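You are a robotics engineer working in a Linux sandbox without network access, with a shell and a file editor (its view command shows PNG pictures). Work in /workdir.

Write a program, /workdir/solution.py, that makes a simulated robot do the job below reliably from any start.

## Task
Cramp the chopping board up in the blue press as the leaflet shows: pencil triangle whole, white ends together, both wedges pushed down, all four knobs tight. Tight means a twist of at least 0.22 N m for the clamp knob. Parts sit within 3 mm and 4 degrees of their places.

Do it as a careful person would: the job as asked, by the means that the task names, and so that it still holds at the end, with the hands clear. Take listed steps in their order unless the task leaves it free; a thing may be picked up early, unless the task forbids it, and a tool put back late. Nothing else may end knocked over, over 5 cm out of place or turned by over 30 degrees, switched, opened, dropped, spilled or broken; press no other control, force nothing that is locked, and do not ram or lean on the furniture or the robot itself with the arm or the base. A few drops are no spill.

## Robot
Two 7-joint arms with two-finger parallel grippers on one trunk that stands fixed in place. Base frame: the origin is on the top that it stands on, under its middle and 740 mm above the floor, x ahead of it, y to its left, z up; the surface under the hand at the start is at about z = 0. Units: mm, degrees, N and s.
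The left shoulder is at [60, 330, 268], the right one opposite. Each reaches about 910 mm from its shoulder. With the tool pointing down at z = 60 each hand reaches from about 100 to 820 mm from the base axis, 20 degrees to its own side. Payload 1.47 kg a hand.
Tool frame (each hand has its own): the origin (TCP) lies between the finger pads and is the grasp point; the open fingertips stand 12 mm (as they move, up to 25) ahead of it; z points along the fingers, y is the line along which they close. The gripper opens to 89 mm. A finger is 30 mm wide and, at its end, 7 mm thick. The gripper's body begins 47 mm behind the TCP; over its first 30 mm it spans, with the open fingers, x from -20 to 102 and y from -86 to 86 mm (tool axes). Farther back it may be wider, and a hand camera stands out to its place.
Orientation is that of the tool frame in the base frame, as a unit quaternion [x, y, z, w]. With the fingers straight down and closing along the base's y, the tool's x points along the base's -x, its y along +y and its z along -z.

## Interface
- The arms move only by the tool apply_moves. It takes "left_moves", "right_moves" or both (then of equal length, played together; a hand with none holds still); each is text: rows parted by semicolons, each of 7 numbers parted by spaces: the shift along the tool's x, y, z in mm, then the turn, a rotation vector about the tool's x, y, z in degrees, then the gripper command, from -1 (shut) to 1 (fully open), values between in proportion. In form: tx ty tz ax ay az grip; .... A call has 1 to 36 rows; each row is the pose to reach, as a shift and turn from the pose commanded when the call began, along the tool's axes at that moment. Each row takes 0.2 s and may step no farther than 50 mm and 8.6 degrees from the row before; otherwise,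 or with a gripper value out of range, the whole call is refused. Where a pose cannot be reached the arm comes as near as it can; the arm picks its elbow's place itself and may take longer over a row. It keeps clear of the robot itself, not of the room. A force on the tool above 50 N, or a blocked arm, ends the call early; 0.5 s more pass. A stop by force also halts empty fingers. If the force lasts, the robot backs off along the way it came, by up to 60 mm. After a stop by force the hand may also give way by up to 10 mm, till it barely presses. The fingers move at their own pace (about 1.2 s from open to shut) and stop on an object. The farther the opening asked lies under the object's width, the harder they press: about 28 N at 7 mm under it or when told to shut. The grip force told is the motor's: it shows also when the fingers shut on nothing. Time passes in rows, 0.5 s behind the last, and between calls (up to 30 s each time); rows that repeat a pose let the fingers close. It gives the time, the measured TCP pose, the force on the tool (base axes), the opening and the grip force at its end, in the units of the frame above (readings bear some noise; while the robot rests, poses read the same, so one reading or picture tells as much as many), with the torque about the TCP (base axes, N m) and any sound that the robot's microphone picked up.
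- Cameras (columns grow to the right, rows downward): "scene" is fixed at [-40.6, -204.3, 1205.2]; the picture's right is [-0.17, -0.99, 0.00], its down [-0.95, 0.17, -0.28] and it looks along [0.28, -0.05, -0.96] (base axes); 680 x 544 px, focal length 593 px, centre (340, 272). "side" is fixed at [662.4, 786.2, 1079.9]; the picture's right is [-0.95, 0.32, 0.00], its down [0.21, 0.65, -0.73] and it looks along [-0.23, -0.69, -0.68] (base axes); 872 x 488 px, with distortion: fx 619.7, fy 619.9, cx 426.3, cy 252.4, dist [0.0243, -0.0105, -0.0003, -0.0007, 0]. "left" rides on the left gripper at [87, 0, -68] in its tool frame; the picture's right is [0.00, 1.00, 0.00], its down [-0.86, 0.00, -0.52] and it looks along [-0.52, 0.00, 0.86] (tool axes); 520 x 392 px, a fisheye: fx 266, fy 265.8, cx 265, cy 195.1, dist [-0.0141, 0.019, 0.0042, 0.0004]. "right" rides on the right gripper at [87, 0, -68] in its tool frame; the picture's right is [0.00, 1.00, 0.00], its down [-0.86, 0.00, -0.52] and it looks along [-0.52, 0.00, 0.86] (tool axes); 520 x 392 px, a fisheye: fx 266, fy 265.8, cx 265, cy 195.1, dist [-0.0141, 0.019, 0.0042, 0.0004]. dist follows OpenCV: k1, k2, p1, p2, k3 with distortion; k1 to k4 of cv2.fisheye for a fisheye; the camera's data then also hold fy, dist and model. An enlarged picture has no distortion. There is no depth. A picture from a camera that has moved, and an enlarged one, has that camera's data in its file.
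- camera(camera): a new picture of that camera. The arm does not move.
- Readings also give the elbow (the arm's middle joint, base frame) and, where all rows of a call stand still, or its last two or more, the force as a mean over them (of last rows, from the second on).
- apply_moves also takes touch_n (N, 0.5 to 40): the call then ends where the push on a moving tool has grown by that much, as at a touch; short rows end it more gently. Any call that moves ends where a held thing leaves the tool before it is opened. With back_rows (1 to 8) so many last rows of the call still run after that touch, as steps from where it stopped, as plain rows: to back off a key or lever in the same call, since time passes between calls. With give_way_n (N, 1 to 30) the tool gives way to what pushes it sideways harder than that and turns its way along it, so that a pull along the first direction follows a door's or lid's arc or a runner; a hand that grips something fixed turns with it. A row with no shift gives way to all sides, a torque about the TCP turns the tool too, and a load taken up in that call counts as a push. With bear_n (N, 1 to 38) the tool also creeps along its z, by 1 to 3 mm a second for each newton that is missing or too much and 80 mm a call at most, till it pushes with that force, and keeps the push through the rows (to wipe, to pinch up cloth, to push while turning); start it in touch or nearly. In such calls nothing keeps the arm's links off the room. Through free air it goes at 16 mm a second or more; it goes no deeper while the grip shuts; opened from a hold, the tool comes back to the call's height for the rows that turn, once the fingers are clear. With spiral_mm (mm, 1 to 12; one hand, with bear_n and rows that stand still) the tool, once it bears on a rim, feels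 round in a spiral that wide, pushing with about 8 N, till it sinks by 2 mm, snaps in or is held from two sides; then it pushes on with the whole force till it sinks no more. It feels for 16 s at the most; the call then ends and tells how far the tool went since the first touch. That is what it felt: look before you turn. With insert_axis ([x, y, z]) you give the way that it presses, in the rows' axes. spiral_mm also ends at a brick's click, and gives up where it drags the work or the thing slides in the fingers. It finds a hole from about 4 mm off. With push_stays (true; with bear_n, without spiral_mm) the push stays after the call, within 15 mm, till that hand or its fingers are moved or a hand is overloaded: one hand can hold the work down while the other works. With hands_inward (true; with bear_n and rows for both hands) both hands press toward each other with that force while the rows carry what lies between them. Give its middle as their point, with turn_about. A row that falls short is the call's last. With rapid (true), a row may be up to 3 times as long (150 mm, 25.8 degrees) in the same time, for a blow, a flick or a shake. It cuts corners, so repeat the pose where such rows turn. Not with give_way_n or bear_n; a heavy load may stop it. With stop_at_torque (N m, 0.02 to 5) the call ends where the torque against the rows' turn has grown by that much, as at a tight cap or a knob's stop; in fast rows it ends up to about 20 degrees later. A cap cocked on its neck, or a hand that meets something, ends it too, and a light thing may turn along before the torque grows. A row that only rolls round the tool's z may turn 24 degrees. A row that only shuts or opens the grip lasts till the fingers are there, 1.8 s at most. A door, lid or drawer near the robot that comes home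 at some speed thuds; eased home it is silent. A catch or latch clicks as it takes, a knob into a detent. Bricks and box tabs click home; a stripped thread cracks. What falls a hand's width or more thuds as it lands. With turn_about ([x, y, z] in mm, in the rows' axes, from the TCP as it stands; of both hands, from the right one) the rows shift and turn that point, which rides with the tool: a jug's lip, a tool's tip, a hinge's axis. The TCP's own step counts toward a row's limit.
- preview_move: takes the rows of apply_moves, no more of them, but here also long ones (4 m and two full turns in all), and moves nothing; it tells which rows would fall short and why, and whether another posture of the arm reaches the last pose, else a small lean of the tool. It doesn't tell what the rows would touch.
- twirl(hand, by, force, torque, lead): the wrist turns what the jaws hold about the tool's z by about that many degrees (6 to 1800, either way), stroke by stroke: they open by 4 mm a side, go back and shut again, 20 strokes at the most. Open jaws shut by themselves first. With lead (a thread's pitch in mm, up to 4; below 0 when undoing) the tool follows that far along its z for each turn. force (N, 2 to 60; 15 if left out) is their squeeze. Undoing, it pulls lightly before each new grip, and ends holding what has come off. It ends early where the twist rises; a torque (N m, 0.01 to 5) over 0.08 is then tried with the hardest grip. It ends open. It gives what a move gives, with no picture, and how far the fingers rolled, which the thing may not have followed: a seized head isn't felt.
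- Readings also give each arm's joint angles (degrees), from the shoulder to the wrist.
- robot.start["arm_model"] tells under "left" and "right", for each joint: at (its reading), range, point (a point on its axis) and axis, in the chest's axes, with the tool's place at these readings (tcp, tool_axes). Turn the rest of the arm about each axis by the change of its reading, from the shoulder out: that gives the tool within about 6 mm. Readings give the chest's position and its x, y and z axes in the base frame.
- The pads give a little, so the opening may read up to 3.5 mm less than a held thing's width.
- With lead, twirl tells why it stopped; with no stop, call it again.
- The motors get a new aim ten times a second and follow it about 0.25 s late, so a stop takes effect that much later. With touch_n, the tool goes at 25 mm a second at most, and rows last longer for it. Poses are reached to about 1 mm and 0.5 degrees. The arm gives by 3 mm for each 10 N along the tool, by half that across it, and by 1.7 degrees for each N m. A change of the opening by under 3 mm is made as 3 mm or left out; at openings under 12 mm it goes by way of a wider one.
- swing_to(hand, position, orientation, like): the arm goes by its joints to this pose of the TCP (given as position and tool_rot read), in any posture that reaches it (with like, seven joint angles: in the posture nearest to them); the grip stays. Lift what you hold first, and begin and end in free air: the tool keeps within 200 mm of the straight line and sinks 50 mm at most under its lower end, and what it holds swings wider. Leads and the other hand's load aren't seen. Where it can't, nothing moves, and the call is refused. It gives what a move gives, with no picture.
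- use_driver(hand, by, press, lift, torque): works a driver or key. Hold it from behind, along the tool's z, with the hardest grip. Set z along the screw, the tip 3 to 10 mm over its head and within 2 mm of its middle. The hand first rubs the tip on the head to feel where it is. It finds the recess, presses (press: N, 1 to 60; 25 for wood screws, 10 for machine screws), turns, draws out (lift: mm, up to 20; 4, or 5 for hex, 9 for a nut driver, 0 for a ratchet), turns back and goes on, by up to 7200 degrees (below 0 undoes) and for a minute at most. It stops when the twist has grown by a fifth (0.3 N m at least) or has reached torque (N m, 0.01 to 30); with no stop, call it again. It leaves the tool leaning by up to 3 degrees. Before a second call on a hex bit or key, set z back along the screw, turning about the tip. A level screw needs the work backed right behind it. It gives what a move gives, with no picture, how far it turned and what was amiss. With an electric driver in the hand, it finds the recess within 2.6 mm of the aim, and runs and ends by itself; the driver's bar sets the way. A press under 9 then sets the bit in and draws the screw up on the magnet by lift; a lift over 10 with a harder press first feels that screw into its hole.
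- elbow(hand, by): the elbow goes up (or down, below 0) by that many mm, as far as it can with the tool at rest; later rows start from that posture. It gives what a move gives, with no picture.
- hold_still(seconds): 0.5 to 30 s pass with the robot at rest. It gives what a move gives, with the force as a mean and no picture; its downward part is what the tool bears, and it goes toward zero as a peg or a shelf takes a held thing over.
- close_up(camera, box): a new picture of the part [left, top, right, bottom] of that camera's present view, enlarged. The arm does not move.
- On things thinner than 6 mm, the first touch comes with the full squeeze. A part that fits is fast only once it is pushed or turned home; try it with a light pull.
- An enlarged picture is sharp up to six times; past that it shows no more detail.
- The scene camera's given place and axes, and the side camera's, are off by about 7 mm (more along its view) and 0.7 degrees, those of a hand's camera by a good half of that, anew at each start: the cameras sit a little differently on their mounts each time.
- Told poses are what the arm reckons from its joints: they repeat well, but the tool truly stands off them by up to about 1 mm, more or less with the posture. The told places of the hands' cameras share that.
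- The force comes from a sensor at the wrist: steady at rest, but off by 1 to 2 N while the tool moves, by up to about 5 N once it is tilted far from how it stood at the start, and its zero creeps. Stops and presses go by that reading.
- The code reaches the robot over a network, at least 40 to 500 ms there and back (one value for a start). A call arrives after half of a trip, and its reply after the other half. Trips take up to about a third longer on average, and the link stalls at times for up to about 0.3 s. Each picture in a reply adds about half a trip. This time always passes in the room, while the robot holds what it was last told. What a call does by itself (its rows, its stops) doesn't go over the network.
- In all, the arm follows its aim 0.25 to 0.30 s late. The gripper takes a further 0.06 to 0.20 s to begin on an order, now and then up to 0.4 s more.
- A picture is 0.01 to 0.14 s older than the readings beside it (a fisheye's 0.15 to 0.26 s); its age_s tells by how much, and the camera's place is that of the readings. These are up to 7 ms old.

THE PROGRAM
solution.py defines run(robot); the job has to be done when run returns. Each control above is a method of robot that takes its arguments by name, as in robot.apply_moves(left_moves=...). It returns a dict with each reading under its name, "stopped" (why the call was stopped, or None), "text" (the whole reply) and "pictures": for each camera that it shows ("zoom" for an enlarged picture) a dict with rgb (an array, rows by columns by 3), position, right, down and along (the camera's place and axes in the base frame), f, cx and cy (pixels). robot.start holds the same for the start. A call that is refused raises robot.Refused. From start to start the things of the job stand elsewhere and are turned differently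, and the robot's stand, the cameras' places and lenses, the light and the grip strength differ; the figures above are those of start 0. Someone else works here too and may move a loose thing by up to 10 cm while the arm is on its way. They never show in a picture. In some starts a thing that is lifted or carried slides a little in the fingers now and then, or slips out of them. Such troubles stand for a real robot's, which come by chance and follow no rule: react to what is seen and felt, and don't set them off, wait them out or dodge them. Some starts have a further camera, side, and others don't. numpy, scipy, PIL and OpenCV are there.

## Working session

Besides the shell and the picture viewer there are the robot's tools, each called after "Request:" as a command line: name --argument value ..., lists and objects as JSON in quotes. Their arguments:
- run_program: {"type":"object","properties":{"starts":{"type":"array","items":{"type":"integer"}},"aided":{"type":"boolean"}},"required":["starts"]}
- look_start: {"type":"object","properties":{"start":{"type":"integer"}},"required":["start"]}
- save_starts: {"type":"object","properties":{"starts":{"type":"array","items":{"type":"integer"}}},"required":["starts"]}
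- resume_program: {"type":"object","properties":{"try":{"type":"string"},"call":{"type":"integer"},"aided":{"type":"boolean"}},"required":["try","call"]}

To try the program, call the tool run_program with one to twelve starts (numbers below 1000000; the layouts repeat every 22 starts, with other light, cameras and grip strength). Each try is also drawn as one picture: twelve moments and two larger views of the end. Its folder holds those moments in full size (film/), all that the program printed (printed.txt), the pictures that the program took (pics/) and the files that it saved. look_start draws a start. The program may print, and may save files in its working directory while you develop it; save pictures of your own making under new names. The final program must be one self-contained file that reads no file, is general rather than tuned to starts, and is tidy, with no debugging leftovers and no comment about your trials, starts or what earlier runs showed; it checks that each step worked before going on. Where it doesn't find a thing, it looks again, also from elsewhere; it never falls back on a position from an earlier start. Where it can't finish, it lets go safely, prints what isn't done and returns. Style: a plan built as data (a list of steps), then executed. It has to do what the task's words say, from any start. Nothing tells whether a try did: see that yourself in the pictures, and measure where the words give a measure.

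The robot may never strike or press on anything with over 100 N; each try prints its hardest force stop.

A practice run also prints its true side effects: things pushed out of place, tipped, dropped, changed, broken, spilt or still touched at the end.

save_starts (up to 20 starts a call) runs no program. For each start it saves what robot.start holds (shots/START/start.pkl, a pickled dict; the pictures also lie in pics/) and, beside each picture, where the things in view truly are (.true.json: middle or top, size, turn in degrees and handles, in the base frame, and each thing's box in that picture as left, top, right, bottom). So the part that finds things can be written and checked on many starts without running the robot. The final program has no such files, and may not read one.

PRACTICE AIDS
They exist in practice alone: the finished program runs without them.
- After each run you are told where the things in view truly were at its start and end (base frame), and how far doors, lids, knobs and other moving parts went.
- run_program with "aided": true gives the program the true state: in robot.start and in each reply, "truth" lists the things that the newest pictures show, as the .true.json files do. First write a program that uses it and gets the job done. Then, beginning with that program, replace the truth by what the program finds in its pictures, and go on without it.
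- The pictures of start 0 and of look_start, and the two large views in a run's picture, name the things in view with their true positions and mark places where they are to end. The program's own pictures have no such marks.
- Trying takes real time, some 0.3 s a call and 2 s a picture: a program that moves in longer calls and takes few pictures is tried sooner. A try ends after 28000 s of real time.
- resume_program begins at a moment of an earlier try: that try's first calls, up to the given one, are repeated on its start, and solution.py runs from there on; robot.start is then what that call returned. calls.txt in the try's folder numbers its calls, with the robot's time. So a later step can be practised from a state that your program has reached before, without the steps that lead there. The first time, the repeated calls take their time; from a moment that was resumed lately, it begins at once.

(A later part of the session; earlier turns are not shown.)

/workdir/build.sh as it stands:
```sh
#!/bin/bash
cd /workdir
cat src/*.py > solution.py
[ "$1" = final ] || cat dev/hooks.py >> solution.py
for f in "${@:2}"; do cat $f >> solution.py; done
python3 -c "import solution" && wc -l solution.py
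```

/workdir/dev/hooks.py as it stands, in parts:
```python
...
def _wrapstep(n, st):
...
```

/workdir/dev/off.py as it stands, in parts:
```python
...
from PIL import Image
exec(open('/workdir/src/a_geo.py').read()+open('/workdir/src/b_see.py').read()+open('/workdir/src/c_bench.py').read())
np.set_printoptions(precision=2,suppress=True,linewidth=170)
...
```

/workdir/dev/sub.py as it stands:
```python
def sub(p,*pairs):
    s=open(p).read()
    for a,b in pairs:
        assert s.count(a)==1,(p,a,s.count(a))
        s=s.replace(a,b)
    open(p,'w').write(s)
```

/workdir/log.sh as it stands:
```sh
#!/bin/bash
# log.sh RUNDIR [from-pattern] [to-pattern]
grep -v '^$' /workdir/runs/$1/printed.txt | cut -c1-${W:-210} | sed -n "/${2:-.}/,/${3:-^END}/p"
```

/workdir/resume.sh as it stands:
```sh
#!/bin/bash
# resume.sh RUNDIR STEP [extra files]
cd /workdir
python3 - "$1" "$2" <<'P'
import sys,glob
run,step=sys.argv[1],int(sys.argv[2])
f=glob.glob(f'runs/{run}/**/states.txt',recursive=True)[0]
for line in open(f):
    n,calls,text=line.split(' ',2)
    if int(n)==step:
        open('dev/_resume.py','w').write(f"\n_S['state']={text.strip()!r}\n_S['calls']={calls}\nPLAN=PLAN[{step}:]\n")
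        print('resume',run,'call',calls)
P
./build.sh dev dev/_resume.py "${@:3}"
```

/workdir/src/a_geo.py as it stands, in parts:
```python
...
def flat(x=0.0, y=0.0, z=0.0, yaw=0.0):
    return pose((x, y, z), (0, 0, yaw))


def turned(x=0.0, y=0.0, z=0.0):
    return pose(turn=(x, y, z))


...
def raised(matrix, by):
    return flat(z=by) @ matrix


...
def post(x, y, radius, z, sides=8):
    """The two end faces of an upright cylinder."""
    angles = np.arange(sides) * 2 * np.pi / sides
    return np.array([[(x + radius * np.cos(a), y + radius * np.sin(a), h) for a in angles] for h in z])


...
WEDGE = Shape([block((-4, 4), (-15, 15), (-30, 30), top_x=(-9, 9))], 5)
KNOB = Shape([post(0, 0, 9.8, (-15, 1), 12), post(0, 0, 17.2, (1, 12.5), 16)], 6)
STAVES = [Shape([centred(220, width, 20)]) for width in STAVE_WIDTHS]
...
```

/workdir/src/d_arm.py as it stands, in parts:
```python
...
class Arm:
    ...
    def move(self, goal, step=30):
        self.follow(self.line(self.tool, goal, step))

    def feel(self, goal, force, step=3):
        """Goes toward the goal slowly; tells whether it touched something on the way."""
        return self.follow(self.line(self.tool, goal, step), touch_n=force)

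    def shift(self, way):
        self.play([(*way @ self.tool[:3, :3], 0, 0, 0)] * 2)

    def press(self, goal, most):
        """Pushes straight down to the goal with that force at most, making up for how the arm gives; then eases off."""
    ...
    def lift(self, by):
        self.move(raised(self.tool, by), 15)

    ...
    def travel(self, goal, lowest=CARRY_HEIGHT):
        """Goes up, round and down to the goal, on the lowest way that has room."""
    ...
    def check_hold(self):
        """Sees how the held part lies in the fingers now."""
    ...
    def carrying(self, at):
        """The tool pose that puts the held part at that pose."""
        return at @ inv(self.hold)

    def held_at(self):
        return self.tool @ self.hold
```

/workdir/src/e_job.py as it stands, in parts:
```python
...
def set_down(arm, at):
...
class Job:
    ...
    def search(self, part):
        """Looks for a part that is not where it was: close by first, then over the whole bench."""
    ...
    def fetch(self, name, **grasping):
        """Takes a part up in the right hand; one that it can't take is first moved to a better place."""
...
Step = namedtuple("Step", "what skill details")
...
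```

```bash
cd /workdir && ./log.sh 017_start7 | grep 'shift\|truth\|feel\|=====\|!!\|push_down' | sed 's/-> None | //; s/(right /(/' | awk '/truth/{printf " %s\n",$0;next}{printf "\n%s",substr($0,1,110)}' | grep -v '^$' | sed 's/ \+/ /g' | head -75
```

```text
#242 t0 ===== 9 drive the back wedge {'x': 34} real0
#248 feel((524.6,-239.4,67.1 y-43.0 t0.0) 5 5) -> False | (524.5,-238.8,66.9 y-42.7 t0.0) f[-0.4 0.1 -0.1] truth [([524.0, -240.0, 42.0], 1)]
#255 feel((349.3,-409.1,88.8 y-90.0 t4.5) 4 2) -> True | (349.4,-410.1,98.0 y-90.0 t4.7) f[ 0. -0.4 0.6] m
#256 shift([-0.1 0.7 -2.5]) (349.5,-409.6,98.1 y-90.1 t4.3) f[-3.6 -1.3 5.9] m[ 1 -3 1] w29.9 part(34.3,- truth [([349.0, -408.0, 62.0], 4)]
#258 shift([-0.8 0.2 -2.5]) (349.6,-410.0,98.0 y-90.1 t4.4) f[-4.1 -0.4 12.2] m[11 12 2] w29.9 part(34.4,- truth [([349.0, -408.0, 62.0], 4)]
#260 shift([-1. 0.6 -2.5]) (349.5,-409.8,97.9 y-90.1 t4.2) f[-2.8 -1.9 15.3] m[ 0 20 2] w29.9 part(34.3,- truth [([349.0, -408.0, 62.0], 4)]
#262 shift([-0.7 0.2 -2.5]) (349.5,-410.5,96.7 y-90.2 t4.2) f[-2.7 -2.8 18.2] m[-2 14 3] w29.9 part(34.4,- truth [([349.0, -408.0, 61.0], 6)]
#264 shift([-0.7 0.5 -2.5]) (349.5,-410.3,93.6 y-90.2 t4.0) f[-3.9 -4. 18.5] m[-12 16 3] w29.9 part(34. truth [([349.0, -408.0, 61.0], 7)]
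#266 shift([-0.9 0.1 -2.5]) (349.4,-410.5,92.4 y-90.1 t4.2) f[-1.9 -3.3 18.3] m[-10 7 2] w29.9 part(34. truth [([349.0, -409.0, 60.0], 8)]
#268 shift([-0.4 0.4 -2.5]) (349.4,-410.3,90.0 y-90.2 t4.0) f[-1. -5.1 18.4] m[-10 5 3] w29.9 part(34. truth [([349.0, -409.0, 60.0], 9)]
#270 shift([-0.3 -0.1 -1.4]) (349.4,-410.1,88.7 y-90.1 t4.1) f[-0.6 -3. 19.1] m[-6 4 2] w29.9 part(34.6,- truth [([349.0, -409.0, 60.0], 10)]
#272 shift([ 4.8 -2.7 9.6]) (349.4,-410.1,88.6 y-90.1 t4.1) f[ 0.3 -3.3 -1.1] m[-12 -28 2] w29.9 part(34. truth [([349.0, -409.0, 60.0], 10)]
 truth [([349.0, -409.0, 60.0], 10)]
 truth [([349.0, -409.0, 60.0], 10)]
#277 t580 ===== 10 drive the front wedge {'x': -34} real66
#284 feel((527.6,-75.6,67.1 y112.2 t0.0) 5 5) -> False | (528.0,-75.8,67.2 y112.3 t0.1) f[-0.5 0.2 -0.1] m[ truth [([349.0, -409.0, 60.0], 10), ([528.0, -76.0, 42.0], 1)]
#293 feel((281.3,-409.1,88.8 y-90.1 t4.6) 4 2) -> True | (281.8,-410.4,97.6 y-90.1 t4.5) f[ 0. -0.5 0.6] m
#294 shift([-0.4 0.9 -2.5]) (281.8,-410.2,97.6 y-90.0 t4.4) f[-1.3 -2.6 4.9] m[-8 4 2] w29.9 part(-33.6, truth [([349.0, -409.0, 60.0], 10), ([282.0, -407.0, 61.0], 4)]
#296 shift([-0.6 0.3 -2.5]) (282.4,-410.3,96.4 y-90.0 t4.4) f[-2.6 -2.8 9.4] m[-4 10 2] w29.9 part(-33.0, truth [([349.0, -409.0, 60.0], 10), ([282.0, -407.0, 60.0], 4)]
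#298 shift([-1.3 0.4 -2.5]) (281.9,-409.8,94.7 y-90.1 t4.2) f[-0.6 -3.2 9.4] m[-3 -2 1] w29.9 part(-33.3, truth [([349.0, -409.0, 60.0], 10), ([282.0, -407.0, 58.0], 4)]
#300 shift([-0.5 -0.1 -2.5]) (282.1,-409.6,92.5 y-90.1 t4.2) f[ 0.1 -3.4 9.4] m[-2 -3 0] w29.9 part(-33.0, truth [([349.0, -409.0, 60.0], 10), ([282.0, -407.0, 56.0], 4)]
#302 shift([-0.5 -0.2 -2.5]) (281.9,-410.1,90.8 y-90.0 t4.3) f[ 1.4 -2. 9.7] m[ 3 -10 -1] w29.9 part(-33 truth [([349.0, -409.0, 60.0], 10), ([282.0, -407.0, 54.0], 5)]
#304 shift([-0.1 0.4 -2. ]) (281.8,-409.7,88.8 y-90.0 t4.2) f[ 0.8 -2.5 9.5] m[-3 -9 1] w29.9 part(-33.2, truth [([349.0, -409.0, 60.0], 10), ([282.0, -407.0, 52.0], 5)]
#306 shift([ 3.5 -1. 5.7]) (282.0,-409.9,88.8 y-90.1 t4.6) f[ 0.3 -0.5 -0.3] m[ 5 -18 0] w29.9 part(-33 truth [([349.0, -409.0, 60.0], 10), ([282.0, -407.0, 52.0], 5)]
 truth [([349.0, -409.0, 60.0], 11), ([282.0, -407.0, 52.0], 6)]
 truth [([349.0, -409.0, 60.0], 11), ([282.0, -407.0, 52.0], 6)]
#311 t627 ===== 11 push both wedges down {} real130
#311 t627 >> push_down(wedge(281.6,-405.4,50.9 y-90.0 t4.8))
#314 feel((281.6,-407.9,97.3 y-90.0 t0.0) 2 1.50) -> True | (281.5,-408.1,107.5 y-90.1 t0.1) f[-0.4 0.2 0.
#315 shift([ 0.1 0.2 -2.5]) (281.7,-408.2,107.4 y-90.1 t0.1) f[-2.4 0.5 5.3] m[ 4 -1 2] w0.0 truth [([349.0, -409.0, 60.0], 11), ([282.0, -407.0, 52.0], 7)]
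#317 shift([-0.5 0.3 -2.5]) (282.6,-407.8,106.9 y-90.0 t0.3) f[-2.5 1.5 10.9] m[8 3 6] w0.0 truth [([349.0, -409.0, 60.0], 11), ([283.0, -407.0, 52.0], 7)]
#319 shift([-1.1 0.2 -2.5]) (282.6,-407.6,106.2 y-90.0 t0.3) f[-2.1 0.5 13.2] m[8 2 5] w0.0 truth [([349.0, -409.0, 60.0], 11), ([283.0, -406.0, 51.0], 6)]
#321 shift([-1.1 -0.1 -1.9]) (282.6,-407.6,105.8 y-90.0 t0.4) f[-3.2 3. 17.1] m[15 5 5] w0.0 truth [([349.0, -409.0, 60.0], 11), ([283.0, -406.0, 51.0], 6)]
#323 shift([-1.3 0.4 -1.5]) (282.1,-407.0,105.0 y-90.2 t0.6) f[-0.3 2.2 16.1] m[12 -2 -1] w0.0 truth [([349.0, -409.0, 60.0], 11), ([283.0, -406.0, 50.0], 6)]
#325 shift([-0.3 -0.2 -1.4]) (282.1,-407.0,104.6 y-90.1 t0.8) f[-0.3 5.1 19.2] m[22 -3 -4] w0.0 truth [([349.0, -409.0, 60.0], 11), ([283.0, -406.0, 50.0], 6)]
#327 shift([4.8 0.4 9.4]) (282.3,-407.0,104.7 y-90.1 t0.2) f[-0.4 0.7 0.7] m[-3 -7 0] w0.0 truth [([349.0, -409.0, 60.0], 12), ([283.0, -406.0, 50.0], 6)]
 truth [([349.0, -409.0, 60.0], 12), ([283.0, -406.0, 50.0], 6)]
#330 push_down(wedge(281.6,-405.4,50.9 y-90.0 t4.8)) -> -0.59 
#330 t645 >> push_down(wedge(349.6,-405.4,50.9 y-90.0 t4.8))
#333 feel((349.6,-407.9,97.3 y-90.0 t0.0) 2 1.50) -> True | (349.3,-408.0,115.6 y-90.1 t0.1) f[-0.3 0.4 0.
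#334 shift([ 0.2 0.1 -2.5]) (349.5,-408.2,115.5 y-90.1 t0.2) f[-2.3 0.9 5.1] m[0 0 1] w0.0 truth [([349.0, -409.0, 60.0], 12), ([283.0, -406.0, 50.0], 6)]
#336 shift([-0.3 0.3 -2.5]) (350.0,-408.5,115.6 y-90.2 t0.5) f[-5.6 2.7 13. ] m[ 6 10 5] w0.0 truth [([350.0, -409.0, 60.0], 12), ([283.0, -406.0, 50.0], 6)]
#338 shift([-1.4 0.9 -2.5]) (350.0,-408.1,115.6 y-90.2 t0.2) f[-5. -0.5 16.2] m[-2 9 5] w0.0 truth [([350.0, -409.0, 60.0], 12), ([283.0, -406.0, 50.0], 6)]
#340 shift([-1.2 -0.1 -2.5]) (350.0,-408.2,115.5 y-90.2 t0.2) f[-5.4 1.8 22.2] m[4 9 4] w0.0 truth [([350.0, -409.0, 60.0], 12), ([283.0, -406.0, 50.0], 6)]
#342 shift([-1.3 0.5 -2.5]) (350.1,-408.0,115.4 y-90.0 t0.5) f[-3.3 1.3 24.9] m[3 8 5] w0.0 truth [([350.0, -409.0, 60.0], 12), ([283.0, -406.0, 50.0], 6)]
#344 shift([-1. 0.2 -2.5]) (350.2,-407.9,115.1 y-90.0 t0.5) f[-3.3 1.2 28.6] m[7 8 4] w0.0 truth [([350.0, -409.0, 60.0], 11), ([283.0, -406.0, 50.0], 6)]
#346 shift([-1. 0.1 -2.5]) (350.4,-407.7,114.6 y-89.9 t0.7) f[-3.7 4.1 34.4] m[11 8 5] w0.0 truth [([350.0, -409.0, 59.0], 11), ([283.0, -406.0, 50.0], 6)]
#348 shift([-1.3 0.6 -2.5]) (350.0,-406.9,113.4 y-90.0 t0.9) f[-2.2 3.8 35.5] m[11 11 0] w0.0 truth [([350.0, -408.0, 58.0], 10), ([283.0, -406.0, 50.0], 6)]
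#350 shift([-0.7 -0. -2.5]) (350.1,-406.4,112.4 y-90.2 t0.9) f[-2.6 5.8 39.6] m[20 10 -4] w0.0 truth [([350.0, -408.0, 57.0], 10), ([283.0, -406.0, 50.0], 6)]
#352 shift([ 8.8 -1. 19.3]) (350.3,-406.4,112.4 y-90.2 t0.3) f[0.1 0.2 0.9] m[-2 1 1] w0.0 truth [([350.0, -408.0, 57.0], 10), ([283.0, -406.0, 50.0], 6)]
 truth [([350.0, -408.0, 57.0], 10), ([283.0, -406.0, 50.0], 6)]
#355 push_down(wedge(349.6,-405.4,50.9 y-90.0 t4.8)) -> 7.11 
!!TROUBLE a wedge does not go down truth [([350.0, -408.0, 57.0], 10), ([283.0, -406.0, 50.0], 6)]
#357 t667 ===== 11 push both wedges down {} real224
#357 t667 >> push_down(wedge(281.6,-405.4,50.9 y-90.0 t4.8))
#360 feel((281.6,-407.9,97.3 y-90.0 t0.0) 2 1.50) -> True | (281.5,-407.7,104.8 y-89.6 t0.2) f[-0.4 0.7 0.
#361 shift([ 0.1 -0.1 -1.4]) (281.7,-407.8,104.8 y-89.6 t0.2) f[-0.9 0.6 2.5] m[-4 -2 1] w0.0 truth [([350.0, -408.0, 57.0], 10), ([283.0, -406.0, 50.0], 6)]
#363 shift([-0.2 -0.1 -1.4]) (281.8,-408.1,104.7 y-89.6 t0.2) f[-2.8 4. 8.1] m[9 3 3] w0.0 truth [([350.0, -408.0, 57.0], 10), ([283.0, -406.0, 50.0], 6)]
#365 shift([-0.6 0.8 -1.4]) (281.8,-407.9,104.7 y-89.6 t0.2) f[-3.1 1.1 9.8] m[5 3 3] w0.0 truth [([350.0, -408.0, 57.0], 10), ([283.0, -406.0, 50.0], 6)]
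#367 shift([-0.7 0.1 -1.4]) (281.8,-407.8,104.7 y-89.6 t0.2) f[-2.4 0.4 11.1] m[ 1 -1 2] w0.0 truth [([350.0, -408.0, 57.0], 10), ([283.0, -406.0, 50.0], 6)]
#369 shift([-0.6 -0.1 -1.4]) (281.9,-407.9,104.5 y-89.6 t0.2) f[-3.8 3.6 16.2] m[15 3 2] w0.0 truth [([350.0, -408.0, 57.0], 10), ([283.0, -406.0, 50.0], 6)]
#371 shift([ 2.4 -0.8 6.7]) (281.7,-408.5,104.5 y-89.7 t0.1) f[-0.3 0.2 0.1] m[-6 -6 0] w0.0 truth [([350.0, -408.0, 57.0], 10), ([283.0, -406.0, 49.0], 6)]
 truth [([350.0, -408.0, 57.0], 10), ([283.0, -406.0, 49.0], 6)]
#374 push_down(wedge(281.6,-405.4,50.9 y-90.0 t4.8)) -> -0.79 
#374 t684 >> push_down(wedge(349.6,-405.4,50.9 y-90.0 t4.8))
#377 feel((349.6,-407.9,97.3 y-90.0 t0.0) 2 1.50) -> True | (349.4,-407.9,112.1 y-90.2 t0.2) f[-0.3 0.2 0.
#378 shift([ 0.1 -0. -2.5]) (349.5,-408.0,112.1 y-90.2 t0.2) f[-2.1 0.9 5.2] m[1 2 1] w0.0 truth [([350.0, -408.0, 57.0], 10), ([283.0, -406.0, 49.0], 6)]
#380 shift([-0.3 0.2 -2.5]) (349.6,-408.1,112.0 y-90.2 t0.1) f[-6.2 2.1 13.2] m[10 12 1] w0.0 truth [([350.0, -408.0, 57.0], 10), ([283.0, -406.0, 49.0], 6)]
#382 shift([-1.2 0.5 -2.5]) (349.6,-408.0,112.0 y-90.1 t0.2) f[-4.5 1.6 16.2] m[9 8 2] w0.0 truth [([350.0, -408.0, 57.0], 10), ([283.0, -406.0, 49.0], 6)]
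#384 shift([-0.9 0.3 -2.5]) (349.7,-407.9,111.9 y-90.1 t0.5) f[-5.4 2. 22.4] m[12 13 1] w0.0 truth [([350.0, -408.0, 57.0], 10), ([283.0, -406.0, 49.0], 6)]
#386 shift([-1.1 0.3 -2.5]) (349.9,-407.7,111.7 y-90.0 t0.5) f[-5.5 2.1 26.1] m[14 12 3] w0.0 truth [([350.0, -408.0, 57.0], 10), ([283.0, -406.0, 49.0], 6)]
#388 shift([-1.3 0.2 -2.5]) (350.2,-407.5,111.9 y-89.8 t0.7) f[-3.6 3.2 29. ] m[20 7 1] w0.0 truth [([350.0, -408.0, 57.0], 10), ([283.0, -406.0, 49.0], 6)]
#390 shift([-1.1 0.3 -2.5]) (350.2,-407.2,110.8 y-89.8 t0.9) f[-3.6 4.4 33.8] m[21 8 2] w0.0 truth [([350.0, -408.0, 56.0], 9), ([283.0, -406.0, 49.0], 6)]
#392 shift([-1.1 0.3 -2.5]) (349.9,-406.6,109.8 y-90.0 t1.0) f[-2.4 5.7 35.5] m[26 8 -4] w0.0 truth [([350.0, -407.0, 55.0], 9), ([283.0, -406.0, 49.0], 6)]
#394 shift([-0.6 0.2 -2.5]) (350.1,-405.8,107.7 y-90.2 t1.1) f[-2.3 7.1 36.9] m[36 9 -8] w0.0 truth [([351.0, -407.0, 53.0], 8), ([283.0, -406.0, 50.0], 6)]
```

```bash
cd /workdir && python3 - <<'E'
import sys; sys.path.insert(0,'dev')
from sub import sub
sub('src/a_geo.py',("post(0, 0, 9.8, (-15, 1), 12), post(0, 0, 17.2, (1, 12.5), 16)","post(0, 0, 9.6, (-15, 0), 12), post(0, 0, 17, (0, 13), 16)"))
E
cat > dev/_x.py <<'E'

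def _tr(arm, name='wedge'):
    r = arm.robot.camera(camera='right')
    print('      truth', [(t['centre'], t['tilt']) for t in r['truth'] if name in t['name'] and t['centre'][2] > 35])
def _exp(self, x):
    arm, part = self.arm, self.fetch("wedge")
    for x, dy in ((34, 0.6), (34, 0), (34, -0.8), (34, -1.6), (-34, 0), (-34, -1.6), (0, 0), (31, 0), (37, 0), (40, 0)):
        place = flat(x, -134, 21, -90) @ turned(y=np.degrees(np.arctan(5 / 60))) @ flat(z=30)
        def over(height, y=0):
            return arm.carrying(self.press @ flat(0, y, height) @ place)
        print('=== try', x, dy)
        arm.travel(over(45, -2), 0)
        arm.check_hold()
        arm.move(over(30, -2))
        arm.feel(over(19, -1.5), 3, 2)
        arm.feel(over(19, 4), 2, 0.7)
        y0 = (inv(self.press) @ arm.held_at() @ flat(z=-30))[1, 3] + 134
        print('   face at', y0); _tr(arm)
        arm.move(over(16, y0 + dy))
        arm.feel(over(0, y0 + dy), 3, 1.5)
        g = raised(arm.tool, -4)
        arm.press(g, 14); _tr(arm)
        for _ in range(5): arm.shift(np.array([0, 0, 2.5]))
        arm.lift(30)
    set_down(arm, flat(524, -240, 30, 137))
PLAN = [_wrapstep(9, Step('x', _exp, dict(x=34)))]
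E
./resume.sh 016_start7 9 dev/_x.py
```

```text
resume 016_start7 call 242
1576 solution.py
```

Request:
resume_program --try "016_start7" --call 242 --aided true

```text
start 7: the program ran to its end; ended at 797 s after 203 calls; force stops 0; side effects: none; picture: runs/018_start7/film.png
truly, at the start (base frame, mm): marked stave middle [291.0, -579.0, 10.0], turned 85.0 degrees; marked stave middle [221.0, -34.0, 10.0], turned 84.0 degrees; marked stave middle [317.0, -494.0, 10.0], turned -90.0 degrees; marked stave middle [434.0, 140.0, 10.0], turned -76.0 degrees; marked stave middle [293.0, -661.0, 10.0], turned 81.0 degrees; marked stave middle [304.0, 51.0, 10.0], turned -88.0 degrees; green packing strip middle [471.0, -148.0, 9.0], turned 1.0 degrees; clamping bar middle [456.0, 274.0, 11.0], turned -17.0 degrees; red wedge middle [524.0, -240.0, 30.0], turned 137.0 degrees; green packing strip middle [496.0, -426.0, 9.0], turned -15.0 degrees; clamping bar middle [564.0, -812.0, 11.0], turned 154.0 degrees; red wedge middle [527.0, -77.0, 30.0], turned -68.0 degrees; clamp knob middle [453.0, -566.0, 15.0], turned -140.0 degrees; clamp knob middle [609.0, -646.0, 15.0], turned 131.0 degrees; clamp knob middle [538.0, -633.0, 15.0], turned 77.0 degrees; clamp knob middle [518.0, -166.0, 15.0], turned 104.0 degrees
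truly, at the end (base frame, mm): marked stave middle [316.0, -161.0, 40.0], turned -90.0 degrees; marked stave middle [316.0, -200.0, 40.0], turned -90.0 degrees; marked stave middle [315.0, -241.0, 40.0], turned -90.0 degrees; marked stave middle [315.0, -283.0, 40.0], turned -90.0 degrees; marked stave middle [316.0, -324.0, 40.0], turned -90.0 degrees; marked stave middle [315.0, -363.0, 40.0], turned -90.0 degrees; green packing strip middle [314.0, -392.0, 39.0], turned -90.0 degrees; clamping bar middle [456.0, 274.0, 11.0], turned -17.0 degrees; red wedge middle [523.0, -238.0, 30.0], turned -43.0 degrees; green packing strip middle [315.0, -136.0, 39.0], turned -90.0 degrees; clamping bar middle [564.0, -812.0, 11.0], turned 154.0 degrees; red wedge middle [527.0, -77.0, 30.0], turned -68.0 degrees; clamp knob middle [453.0, -566.0, 15.0], turned -140.0 degrees; clamp knob middle [609.0, -646.0, 15.0], turned 131.0 degrees; clamp knob middle [538.0, -633.0, 15.0], turned 77.0 degrees; clamp knob middle [518.0, -166.0, 15.0], turned 104.0 degrees
```

```bash
cd /workdir && ./log.sh 018_start7 | python3 -c "
import sys,re
for l in sys.stdin:
    l=l.rstrip()
    if 'shift(' in l or 'feel(' in l:
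        f=re.search(r' f\[(.*?)\]',l).group(1).split(); p=re.search(r'part\((.*?) ',l)
        print(('F' if 'feel' in l else 's'),p.group(1).split(',')[1:] if p and 'feel' in l else p.group(1).split(',')[2] if p else '',f[2] if 'shift' in l else f[1:],end=' | ')
    elif '=== try' in l or '!!' in l: print('\n',l,end=' ')
    elif 'truth' in l or 'face' in l: print(l.strip(),end=' | ')
" | tr -d \"\'\"
```

```text
F  [0.1, -0.1] | 
 === try 34 0.6 F [-138.1, 69.9] [0.2, -0.1] | F [-136.8, 69.6] [-0.2, -0.3] | face at -0.45109320674285414 | truth [([350.0, -406.0, 69.0], 5)] | F [-136.9, 65.8] [-0.6, -0.8] | s 64.1 0.2 | s 61.6 0.1 | s 61.6 -0.1 | truth [([349.0, -408.0, 61.0], 5)] | s 61.6 -8.3 | s 61.9 -12.8 | s 62.9 -16. | s 65.6 -16.4 | s 67.3 -16.8 | 
 === try 34 0 F [-138.3, 70.3] [0.3, -0.1] | F [-136.4, 70.3] [-0.6, -0.5] | face at -0.09496469214150238 | truth [([350.0, -406.0, 70.0], 5)] | F [-137.6, 61.8] [-2.9, 0.7] | s 61.8 4.9 | s 61.7 12.9 | s 61.4 16.1 | s 61.5 -0.4 | truth [([349.0, -408.0, 61.0], 5)] | s 61.5 -4.6 | s 61.6 -13.1 | s 63.0 -15.2 | s 64.8 -16.1 | s 67.0 -16. | 
 === try 34 -0.8 F [-137.3, 69.8] [0.1, -0.2] | F [-136.2, 69.6] [-0.8, -0.3] | face at 0.27986246674927884 | truth [([349.0, -406.0, 69.0], 4)] | F [-137.7, 62.4] [-1.2, -0.3] | s 62.4 4.3 | s 62.3 12.6 | s 61.9 16.6 | s 61.9 0.2 | truth [([349.0, -408.0, 62.0], 5)] | s 62.0 -5.7 | s 62.2 -14.3 | s 63.3 -15.8 | s 65.8 -16.1 | s 67.7 -16.3 | 
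 === try 34 -1.6 F [-137.9, 69.6] [0.4, -0.4] | F [-136.2, 69.5] [-0.5, -0.2] | face at 0.39743326291917924 | truth [([349.0, -406.0, 69.0], 5)] | F [-137.8, 61.7] [0.4, 0.5] | s 61.7 5.3 | s 61.4 12. | s 60.9 16.4 | s 60.9 -0.3 | truth [([349.0, -409.0, 61.0], 7)] | s 60.9 -6.1 | s 61.0 -14.3 | s 62.6 -16.3 | s 64.8 -16.3 | s 67.0 -16.5 | 
 === try -34 0 F [-137.9, 68.9] [0.5, -0.1] | F [-135.8, 70.0] [-0.2, 0.] | face at 0.5172779856279135 | truth [([281.0, -406.0, 70.0], 5)] | F [-137.1, 61.7] [-3.1, 0.] | s 61.7 5.6 | s 61.9 12.6 | s 61.5 16.1 | s 61.7 -0.1 | truth [([281.0, -408.0, 62.0], 5)] | s 61.5 -8.7 | s 61.7 -13.9 | s 62.8 -16.4 | s 65.6 -15.4 | s 67.3 -15.7 | 
 === try -34 -1.6 F [-137.8, 69.6] [0.2, -0.2] | F [-135.0, 69.8] [0.2, -0.5] | face at 1.3839506591206714 | truth [([280.0, -406.0, 70.0], 3)] | F [-135.2, 62.9] [3.1, 1.3] | s 62.7 8.8 | s 62.5 13.6 | s 62.2 16.7 | s 62.2 0. | truth [([281.0, -408.0, 63.0], 4)] | s 62.3 -5.8 | s 62.4 -12.9 | s 63.5 -14.4 | s 65.7 -15.6 | s 68.0 -15.7 | 
 === try 0 0 F [-137.9, 69.9] [-0.1, -0.3] | F [-135.7, 70.0] [-0.7, -0.4] | face at 0.7357243046725443 | truth [([314.0, -406.0, 69.0], 4)] | F [-136.9, 63.8] [-2.8, -1.] | s 63.8 4.5 | s 63.6 12.7 | s 63.4 16. | s 63.4 -0.7 | truth [([315.0, -407.0, 63.0], 4)] | s 63.4 -6.8 | s 63.4 -13.7 | s 64.9 -13.6 | s 66.5 -15.2 | s 68.8 -15.4 | 
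 === try 31 0 F [-137.8, 69.6] [0.3, -0.6] | F [-135.4, 69.8] [-0.3, -0.5] | face at 1.0128155528630884 | truth [([346.0, -406.0, 69.0], 4)] | F [-135.4, 64.0] [0.4, 0.5] | s 63.9 5.9 | s 63.9 13. | s 63.0 14.2 | s 62.0 18.7 | s 62.1 -0.1 | truth [([346.0, -406.0, 63.0], 2)] | s 62.1 -6.7 | s 62.5 -14.1 | s 64.0 -15.8 | s 66.2 -15.7 | s 68.1 -15.9 | 
 === try 37 0 F [-137.6, 70.2] [0., -0.4] | F [-135.7, 69.9] [-0.6, -0.3] | face at 0.7106034046579737 | truth [([351.0, -406.0, 69.0], 3)] | F [-135.7, 62.6] [0.5, 1.] | s 62.5 6.4 | s 62.5 13.8 | s 62.4 17.8 | s 62.3 -0.7 | truth [([352.0, -406.0, 62.0], 2)] | s 62.2 -8.7 | s 62.5 -13.2 | s 63.9 -15.1 | s 66.1 -15.9 | s 68.7 -16.4 | 
 === try 40 0 F [-137.9, 69.8] [-0.2, -0.4] | F [-136.1, 69.3] [-1., -0.3] | face at 0.529170615135854 | truth [([354.0, -406.0, 69.0], 4)] | F [-136.1, 64.4] [0.9, 0.6] | s 64.4 6.6 | s 63.8 14.1 | s 63.5 18. | s 63.6 0.7 | truth [([355.0, -406.0, 63.0], 3)] | s 63.5 -6.4 | s 64.0 -14.1 | s 65.3 -15.5 | s 68.0 -16. | s 70.7 -16. | F [28.5, 30.7] [0., 0.] | 
```

```bash
cd /workdir; ls; wc -l src/*.py dev/*.py
```

```text
build.sh
dev
log.sh
mont.py
pics
resume.sh
runs
shots
solution.py
src
start0
truth.json
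v
   235 src/a_geo.py
   329 src/b_see.py
   151 src/c_bench.py
   237 src/d_arm.py
   492 src/e_job.py
     4 dev/_resume.py
    18 dev/_truth.py
    26 dev/_x.py
    44 dev/cam.py
    29 dev/col.py
    22 dev/e1.py
    30 dev/e2.py
    33 dev/e3.py
    16 dev/e4.py
    79 dev/e5.py
    75 dev/e6.py
    82 dev/e7.py
   106 dev/fitpress.py
     7 dev/fp2.py
   102 dev/hooks.py
    54 dev/off.py
     6 dev/sub.py
    11 dev/t1.py
    15 dev/t2.py
    33 dev/t3.py
     6 dev/t4.py
    17 dev/t5.py
    21 dev/t6.py
    11 dev/t7.py
    14 dev/t8.py
    81 dev/x_base.py
  2386 total
```

```bash
cd /workdir; cat src/a_geo.py
```

```text
"""Cramps the chopping board up in the blue press, as the leaflet shows.

Both hand cameras survey the bench and are calibrated on the press. PLAN, at the
end of the file, lists the leaflet's steps; each step fetches its part, looks at
how it lies in the fingers, puts it in place by touch and checks the result.
Units are mm, degrees and N. Poses are 4 x 4 matrices. The press's frame has x
toward its back fence and y toward its side fence, with the origin on the bench.
"""
import itertools
from collections import namedtuple

import cv2
import numpy as np
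from numpy.linalg import inv, norm
from scipy.optimize import linear_sum_assignment
from scipy.spatial.transform import Rotation


class Trouble(Exception):
    """Something did not work, so that the step has to be tried again."""


# ---------------------------------------------------------------- geometry

def pose(shift=(0, 0, 0), turn=(0, 0, 0)):
    matrix = np.eye(4)
    matrix[:3, :3] = cv2.Rodrigues(np.radians(np.array(turn, float)))[0]
    matrix[:3, 3] = shift
    return matrix


def flat(x=0.0, y=0.0, z=0.0, yaw=0.0):
    return pose((x, y, z), (0, 0, yaw))


def turned(x=0.0, y=0.0, z=0.0):
    return pose(turn=(x, y, z))


def moved(matrix, points):
    return np.asarray(points, float) @ matrix[:3, :3].T + matrix[:3, 3]


def turn_of(matrix):
    return Rotation.from_matrix(matrix[:3, :3]).as_rotvec(degrees=True)


def yaw_of(matrix):
    return np.degrees(np.arctan2(matrix[1, 0], matrix[0, 0]))


def level(matrix):
    """The upright frame that has the same origin and heading."""
    return flat(*matrix[:3, 3], yaw_of(matrix))


def raised(matrix, by):
    return flat(z=by) @ matrix


def between(first, last, share):
    way = inv(first) @ last
    return first @ pose(share * way[:3, 3], share * turn_of(way))


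def tilt_of(matrix):
    return np.degrees(np.arccos(np.clip(matrix[2, 2], -1, 1)))


def unit(vectors):
    return vectors / (norm(vectors, axis=-1, keepdims=True) + 1e-12)


def wrapped(angle):
    return (angle + 180) % 360 - 180


def ramp(value, low, high):
    return np.clip((value - low) / (high - low), 0, 1)


def block(x, y, z, top_x=None, top_y=None):
    """The two end faces of a box, or of a tapered one."""
    def face(xs, ys, height):
        (x0, x1), (y0, y1) = sorted(xs), sorted(ys)
        return [(x0, y0, height), (x1, y0, height), (x1, y1, height), (x0, y1, height)]
    return np.array([face(x, y, z[0]), face(top_x or x, top_y or y, z[1])], float)


def centred(length, width, height):
    return block((-length / 2, length / 2), (-width / 2, width / 2), (-height / 2, height / 2))


def post(x, y, radius, z, sides=8):
    """The two end faces of an upright cylinder."""
    angles = np.arange(sides) * 2 * np.pi / sides
    return np.array([[(x + radius * np.cos(a), y + radius * np.sin(a), h) for a in angles] for h in z])


class Shape:
    """A body made of convex prisms, with its planes, edges and points on its skin."""

    def __init__(self, prisms, spacing=7.0):
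        self.prisms = prisms
        self.corners = np.concatenate([prism.reshape(-1, 3) for prism in prisms])
        self.size = np.ptp(self.corners, axis=0)
        self.radius = norm(self.corners, axis=1).max()
        self.planes, edges, skin = [], [], []
        for low, top in prisms:
            n = len(low)
            faces = [np.array([low[i], low[(i + 1) % n], top[(i + 1) % n], top[i]]) for i in range(n)] + [low, top]
            middle = (low.mean(0) + top.mean(0)) / 2
            normals = unit(np.array([np.cross(f[2] - f[0], f[3] - f[1]) for f in faces]))
            normals *= np.sign([normal @ (f.mean(0) - middle) for normal, f in zip(normals, faces)])[:, None]
            self.planes.append((normals, np.array([normal @ f[0] for normal, f in zip(normals, faces)])))
            for i in range(n):
                edges += [(low[i], low[(i + 1) % n], normals[i], normals[n]),
                          (top[i], top[(i + 1) % n], normals[i], normals[n + 1]),
                          (low[i], top[i], normals[i], normals[i - 1])]
            for face, normal in zip(faces, normals):
                quads = [face] if len(face) == 4 else [
                    (face[i], face[(i + 1) % n], face.mean(0), face.mean(0)) for i in range(n)]
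                for a, b, c, d in quads:
                    s, t = (np.linspace(0, 1, int(norm(side) / spacing) + 2) for side in (b - a, d - a))
                    s, t = (grid.reshape(-1, 1) for grid in np.meshgrid(s, t))
                    points = (1 - t) * (a + s * (b - a)) + t * (d + s * (c - d))
                    skin.append(np.hstack([points, np.tile(normal, (len(points), 1))]))
        self.edges = np.array(edges)
        self.skin, self.skin_normals = np.hsplit(np.concatenate(skin), 2)
        self.points = np.unique(self.skin.round(2), axis=0)

    def distance(self, points):
        """How far points stay from the body at least; below zero inside."""
        return np.min([(points @ normals.T - offsets).max(-1) for normals, offsets in self.planes], axis=0)

    def hides(self, points, eye):
        hidden = np.zeros(len(points), bool)
        for normals, offsets in self.planes:
            rate = (eye - points) @ normals.T
            share = (offsets - 0.3 - points @ normals.T) / np.where(np.abs(rate) < 1e-9, 1e-9, rate)
            enters = np.where(rate <= -1e-9, share, 0).max(1).clip(0)
            hidden |= enters < np.where(rate > -1e-9, share, 1).min(1).clip(None, 1)
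        return hidden


class Thing:
    """A shape somewhere on the bench."""

    def __init__(self, name, kind, shape, at=None):
        self.name, self.kind, self.shape, self.at = name, kind, shape, at
        self.last_seen = self.place = None

    def lose(self):
        if self.at is not None:
            self.last_seen, self.at = self.at[:3, 3], None

    def distance(self, points):
        return self.shape.distance(moved(inv(self.at), points))


# ---------------------------------------------------------------- the things of the job

RAIL_TOP, BOARD_TOP, BAR_TOP, STUD_TOP = 30.0, 50.0, 72.0, 82.0
SIDE_FENCE, BACK_FENCE, STUD_X, STUD_Y = 142.0, 111.0, 75.0, 172.0
STAVE_WIDTHS = (34, 44, 38, 46, 36, 42)
STRIP_WIDTH = 16
STAVE_PLACES = SIDE_FENCE - STRIP_WIDTH - np.cumsum(STAVE_WIDTHS) + np.array(STAVE_WIDTHS) / 2
PENCIL_TRIANGLE = np.array([(-52, 111), (52, 111), (0, -101)], float)

PRESS = Shape([block((-109.5, 124.5), (-194.5, 194.5), (0, 12)),
               block((60, 90), (-190, 190), (12, RAIL_TOP)),
               block((-90, -60), (-190, 190), (12, RAIL_TOP)),
               block((-105, 105), (SIDE_FENCE, 158), (12, 46)),
               block((BACK_FENCE, 124.5), (-110, 120), (12, 44)),
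               block((-56, 56), (-185, -136.5), (12, 48), top_y=(-185, -142.5))]
              + [post(x, y, 3.8, (RAIL_TOP, STUD_TOP)) for x in (-STUD_X, STUD_X) for y in (-STUD_Y, STUD_Y)], 15)
LEAFLET = Shape([block((0, 200), (-210, 210), (0, 262), top_x=(138, 146))], 40)
SHEET = Shape([block((0, 2), (-210, 210), (0, 262), top_x=(139, 141))], 40)
RACK = Shape([block((-25, 25), ys, (0, 28)) for ys in ((-42, -28.5), (-16.5, 16.5), (28.5, 42))], 10)
STRIP = Shape([centred(200, STRIP_WIDTH, 18)])
BAR = Shape([centred(380, 28, 22)])
WEDGE = Shape([block((-4, 4), (-15, 15), (-30, 30), top_x=(-9, 9))], 5)
KNOB = Shape([post(0, 0, 9.6, (-15, 0), 12), post(0, 0, 17, (0, 13), 16)], 6)
STAVES = [Shape([centred(220, width, 20)]) for width in STAVE_WIDTHS]

ARM_BASES = {"left": np.array([60.0, 330.0]), "right": np.array([60.0, -330.0])}
COLUMNS = [Thing("column", "robot", Shape([post(0, 0, radius, (0, height), 12)], 200), flat(x, y))
           for (x, y), radius, height in [(ARM_BASES["left"], 68, 340), (ARM_BASES["right"], 68, 340),
                                          ((0, 0), 70, 340)]]
SHOULDERS = {side: Thing("shoulder", "robot", Shape([post(0, 0, 120, (170, 600), 12)], 200), flat(*base))
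             for side, base in ARM_BASES.items()}


def fingertip(opening):
    """How far the fingertips stand ahead of the tool's origin."""
    return float(np.interp(opening, (0, 10, 18, 28, 35, 45, 55, 70, 89),
                           (24.5, 25.1, 25.4, 25.2, 24.7, 23.7, 22, 18.8, 12.5)))


Gripper = namedtuple("Gripper", "fingers points")
GRIPPERS = {}
GRIPPER_BODY = Shape([block((-38, 38), (-53, 53), (-47, -130)), block((20, 106), (-40, 40), (-50, -92)),
                      block((-60, -30), (-35, 35), (-85, -130)), post(0, 0, 55, (-130, -270))], 22)


def gripper(opening):
    """The hand's shape at this opening, in the tool's frame."""
    opening = round(opening)
    if opening not in GRIPPERS:
        tip, prisms = fingertip(opening), []
        for side in (-1, 1):
            def span(inner, outer):
                return side * (opening / 2 + inner), side * (opening / 2 + outer)
            prisms += [block((-15, 15), span(0, 7), (tip, tip - 5.5)),
                       block((-15, 15), span(0, 12.5), (tip - 5.5, tip - 36)),
                       block((-17, 17), span(0, 14), (tip - 36, tip - 64), top_y=span(-8, 42))]
        fingers = Shape(prisms, 8)
        GRIPPERS[opening] = Gripper(fingers, np.vstack([fingers.points, GRIPPER_BODY.points]))
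    return GRIPPERS[opening]


def clearance(points, things, enough=30.0):
    """The least distance between the points and the things, up to what is enough."""
    low, high, least = points.min(0), points.max(0), enough
    for thing in things:
        corners = moved(thing.at, thing.shape.corners)
        near, far = corners.min(0) - least - 0.1, corners.max(0) + least + 0.1
        if least > 0 and ((high < near) | (low > far)).any():
            continue
        close = points[((points > np.minimum(near, corners.min(0))) & (points < np.maximum(far, corners.max(0)))).all(1)]
        if len(close):
            least = min(least, thing.distance(close).min())
    return least
```

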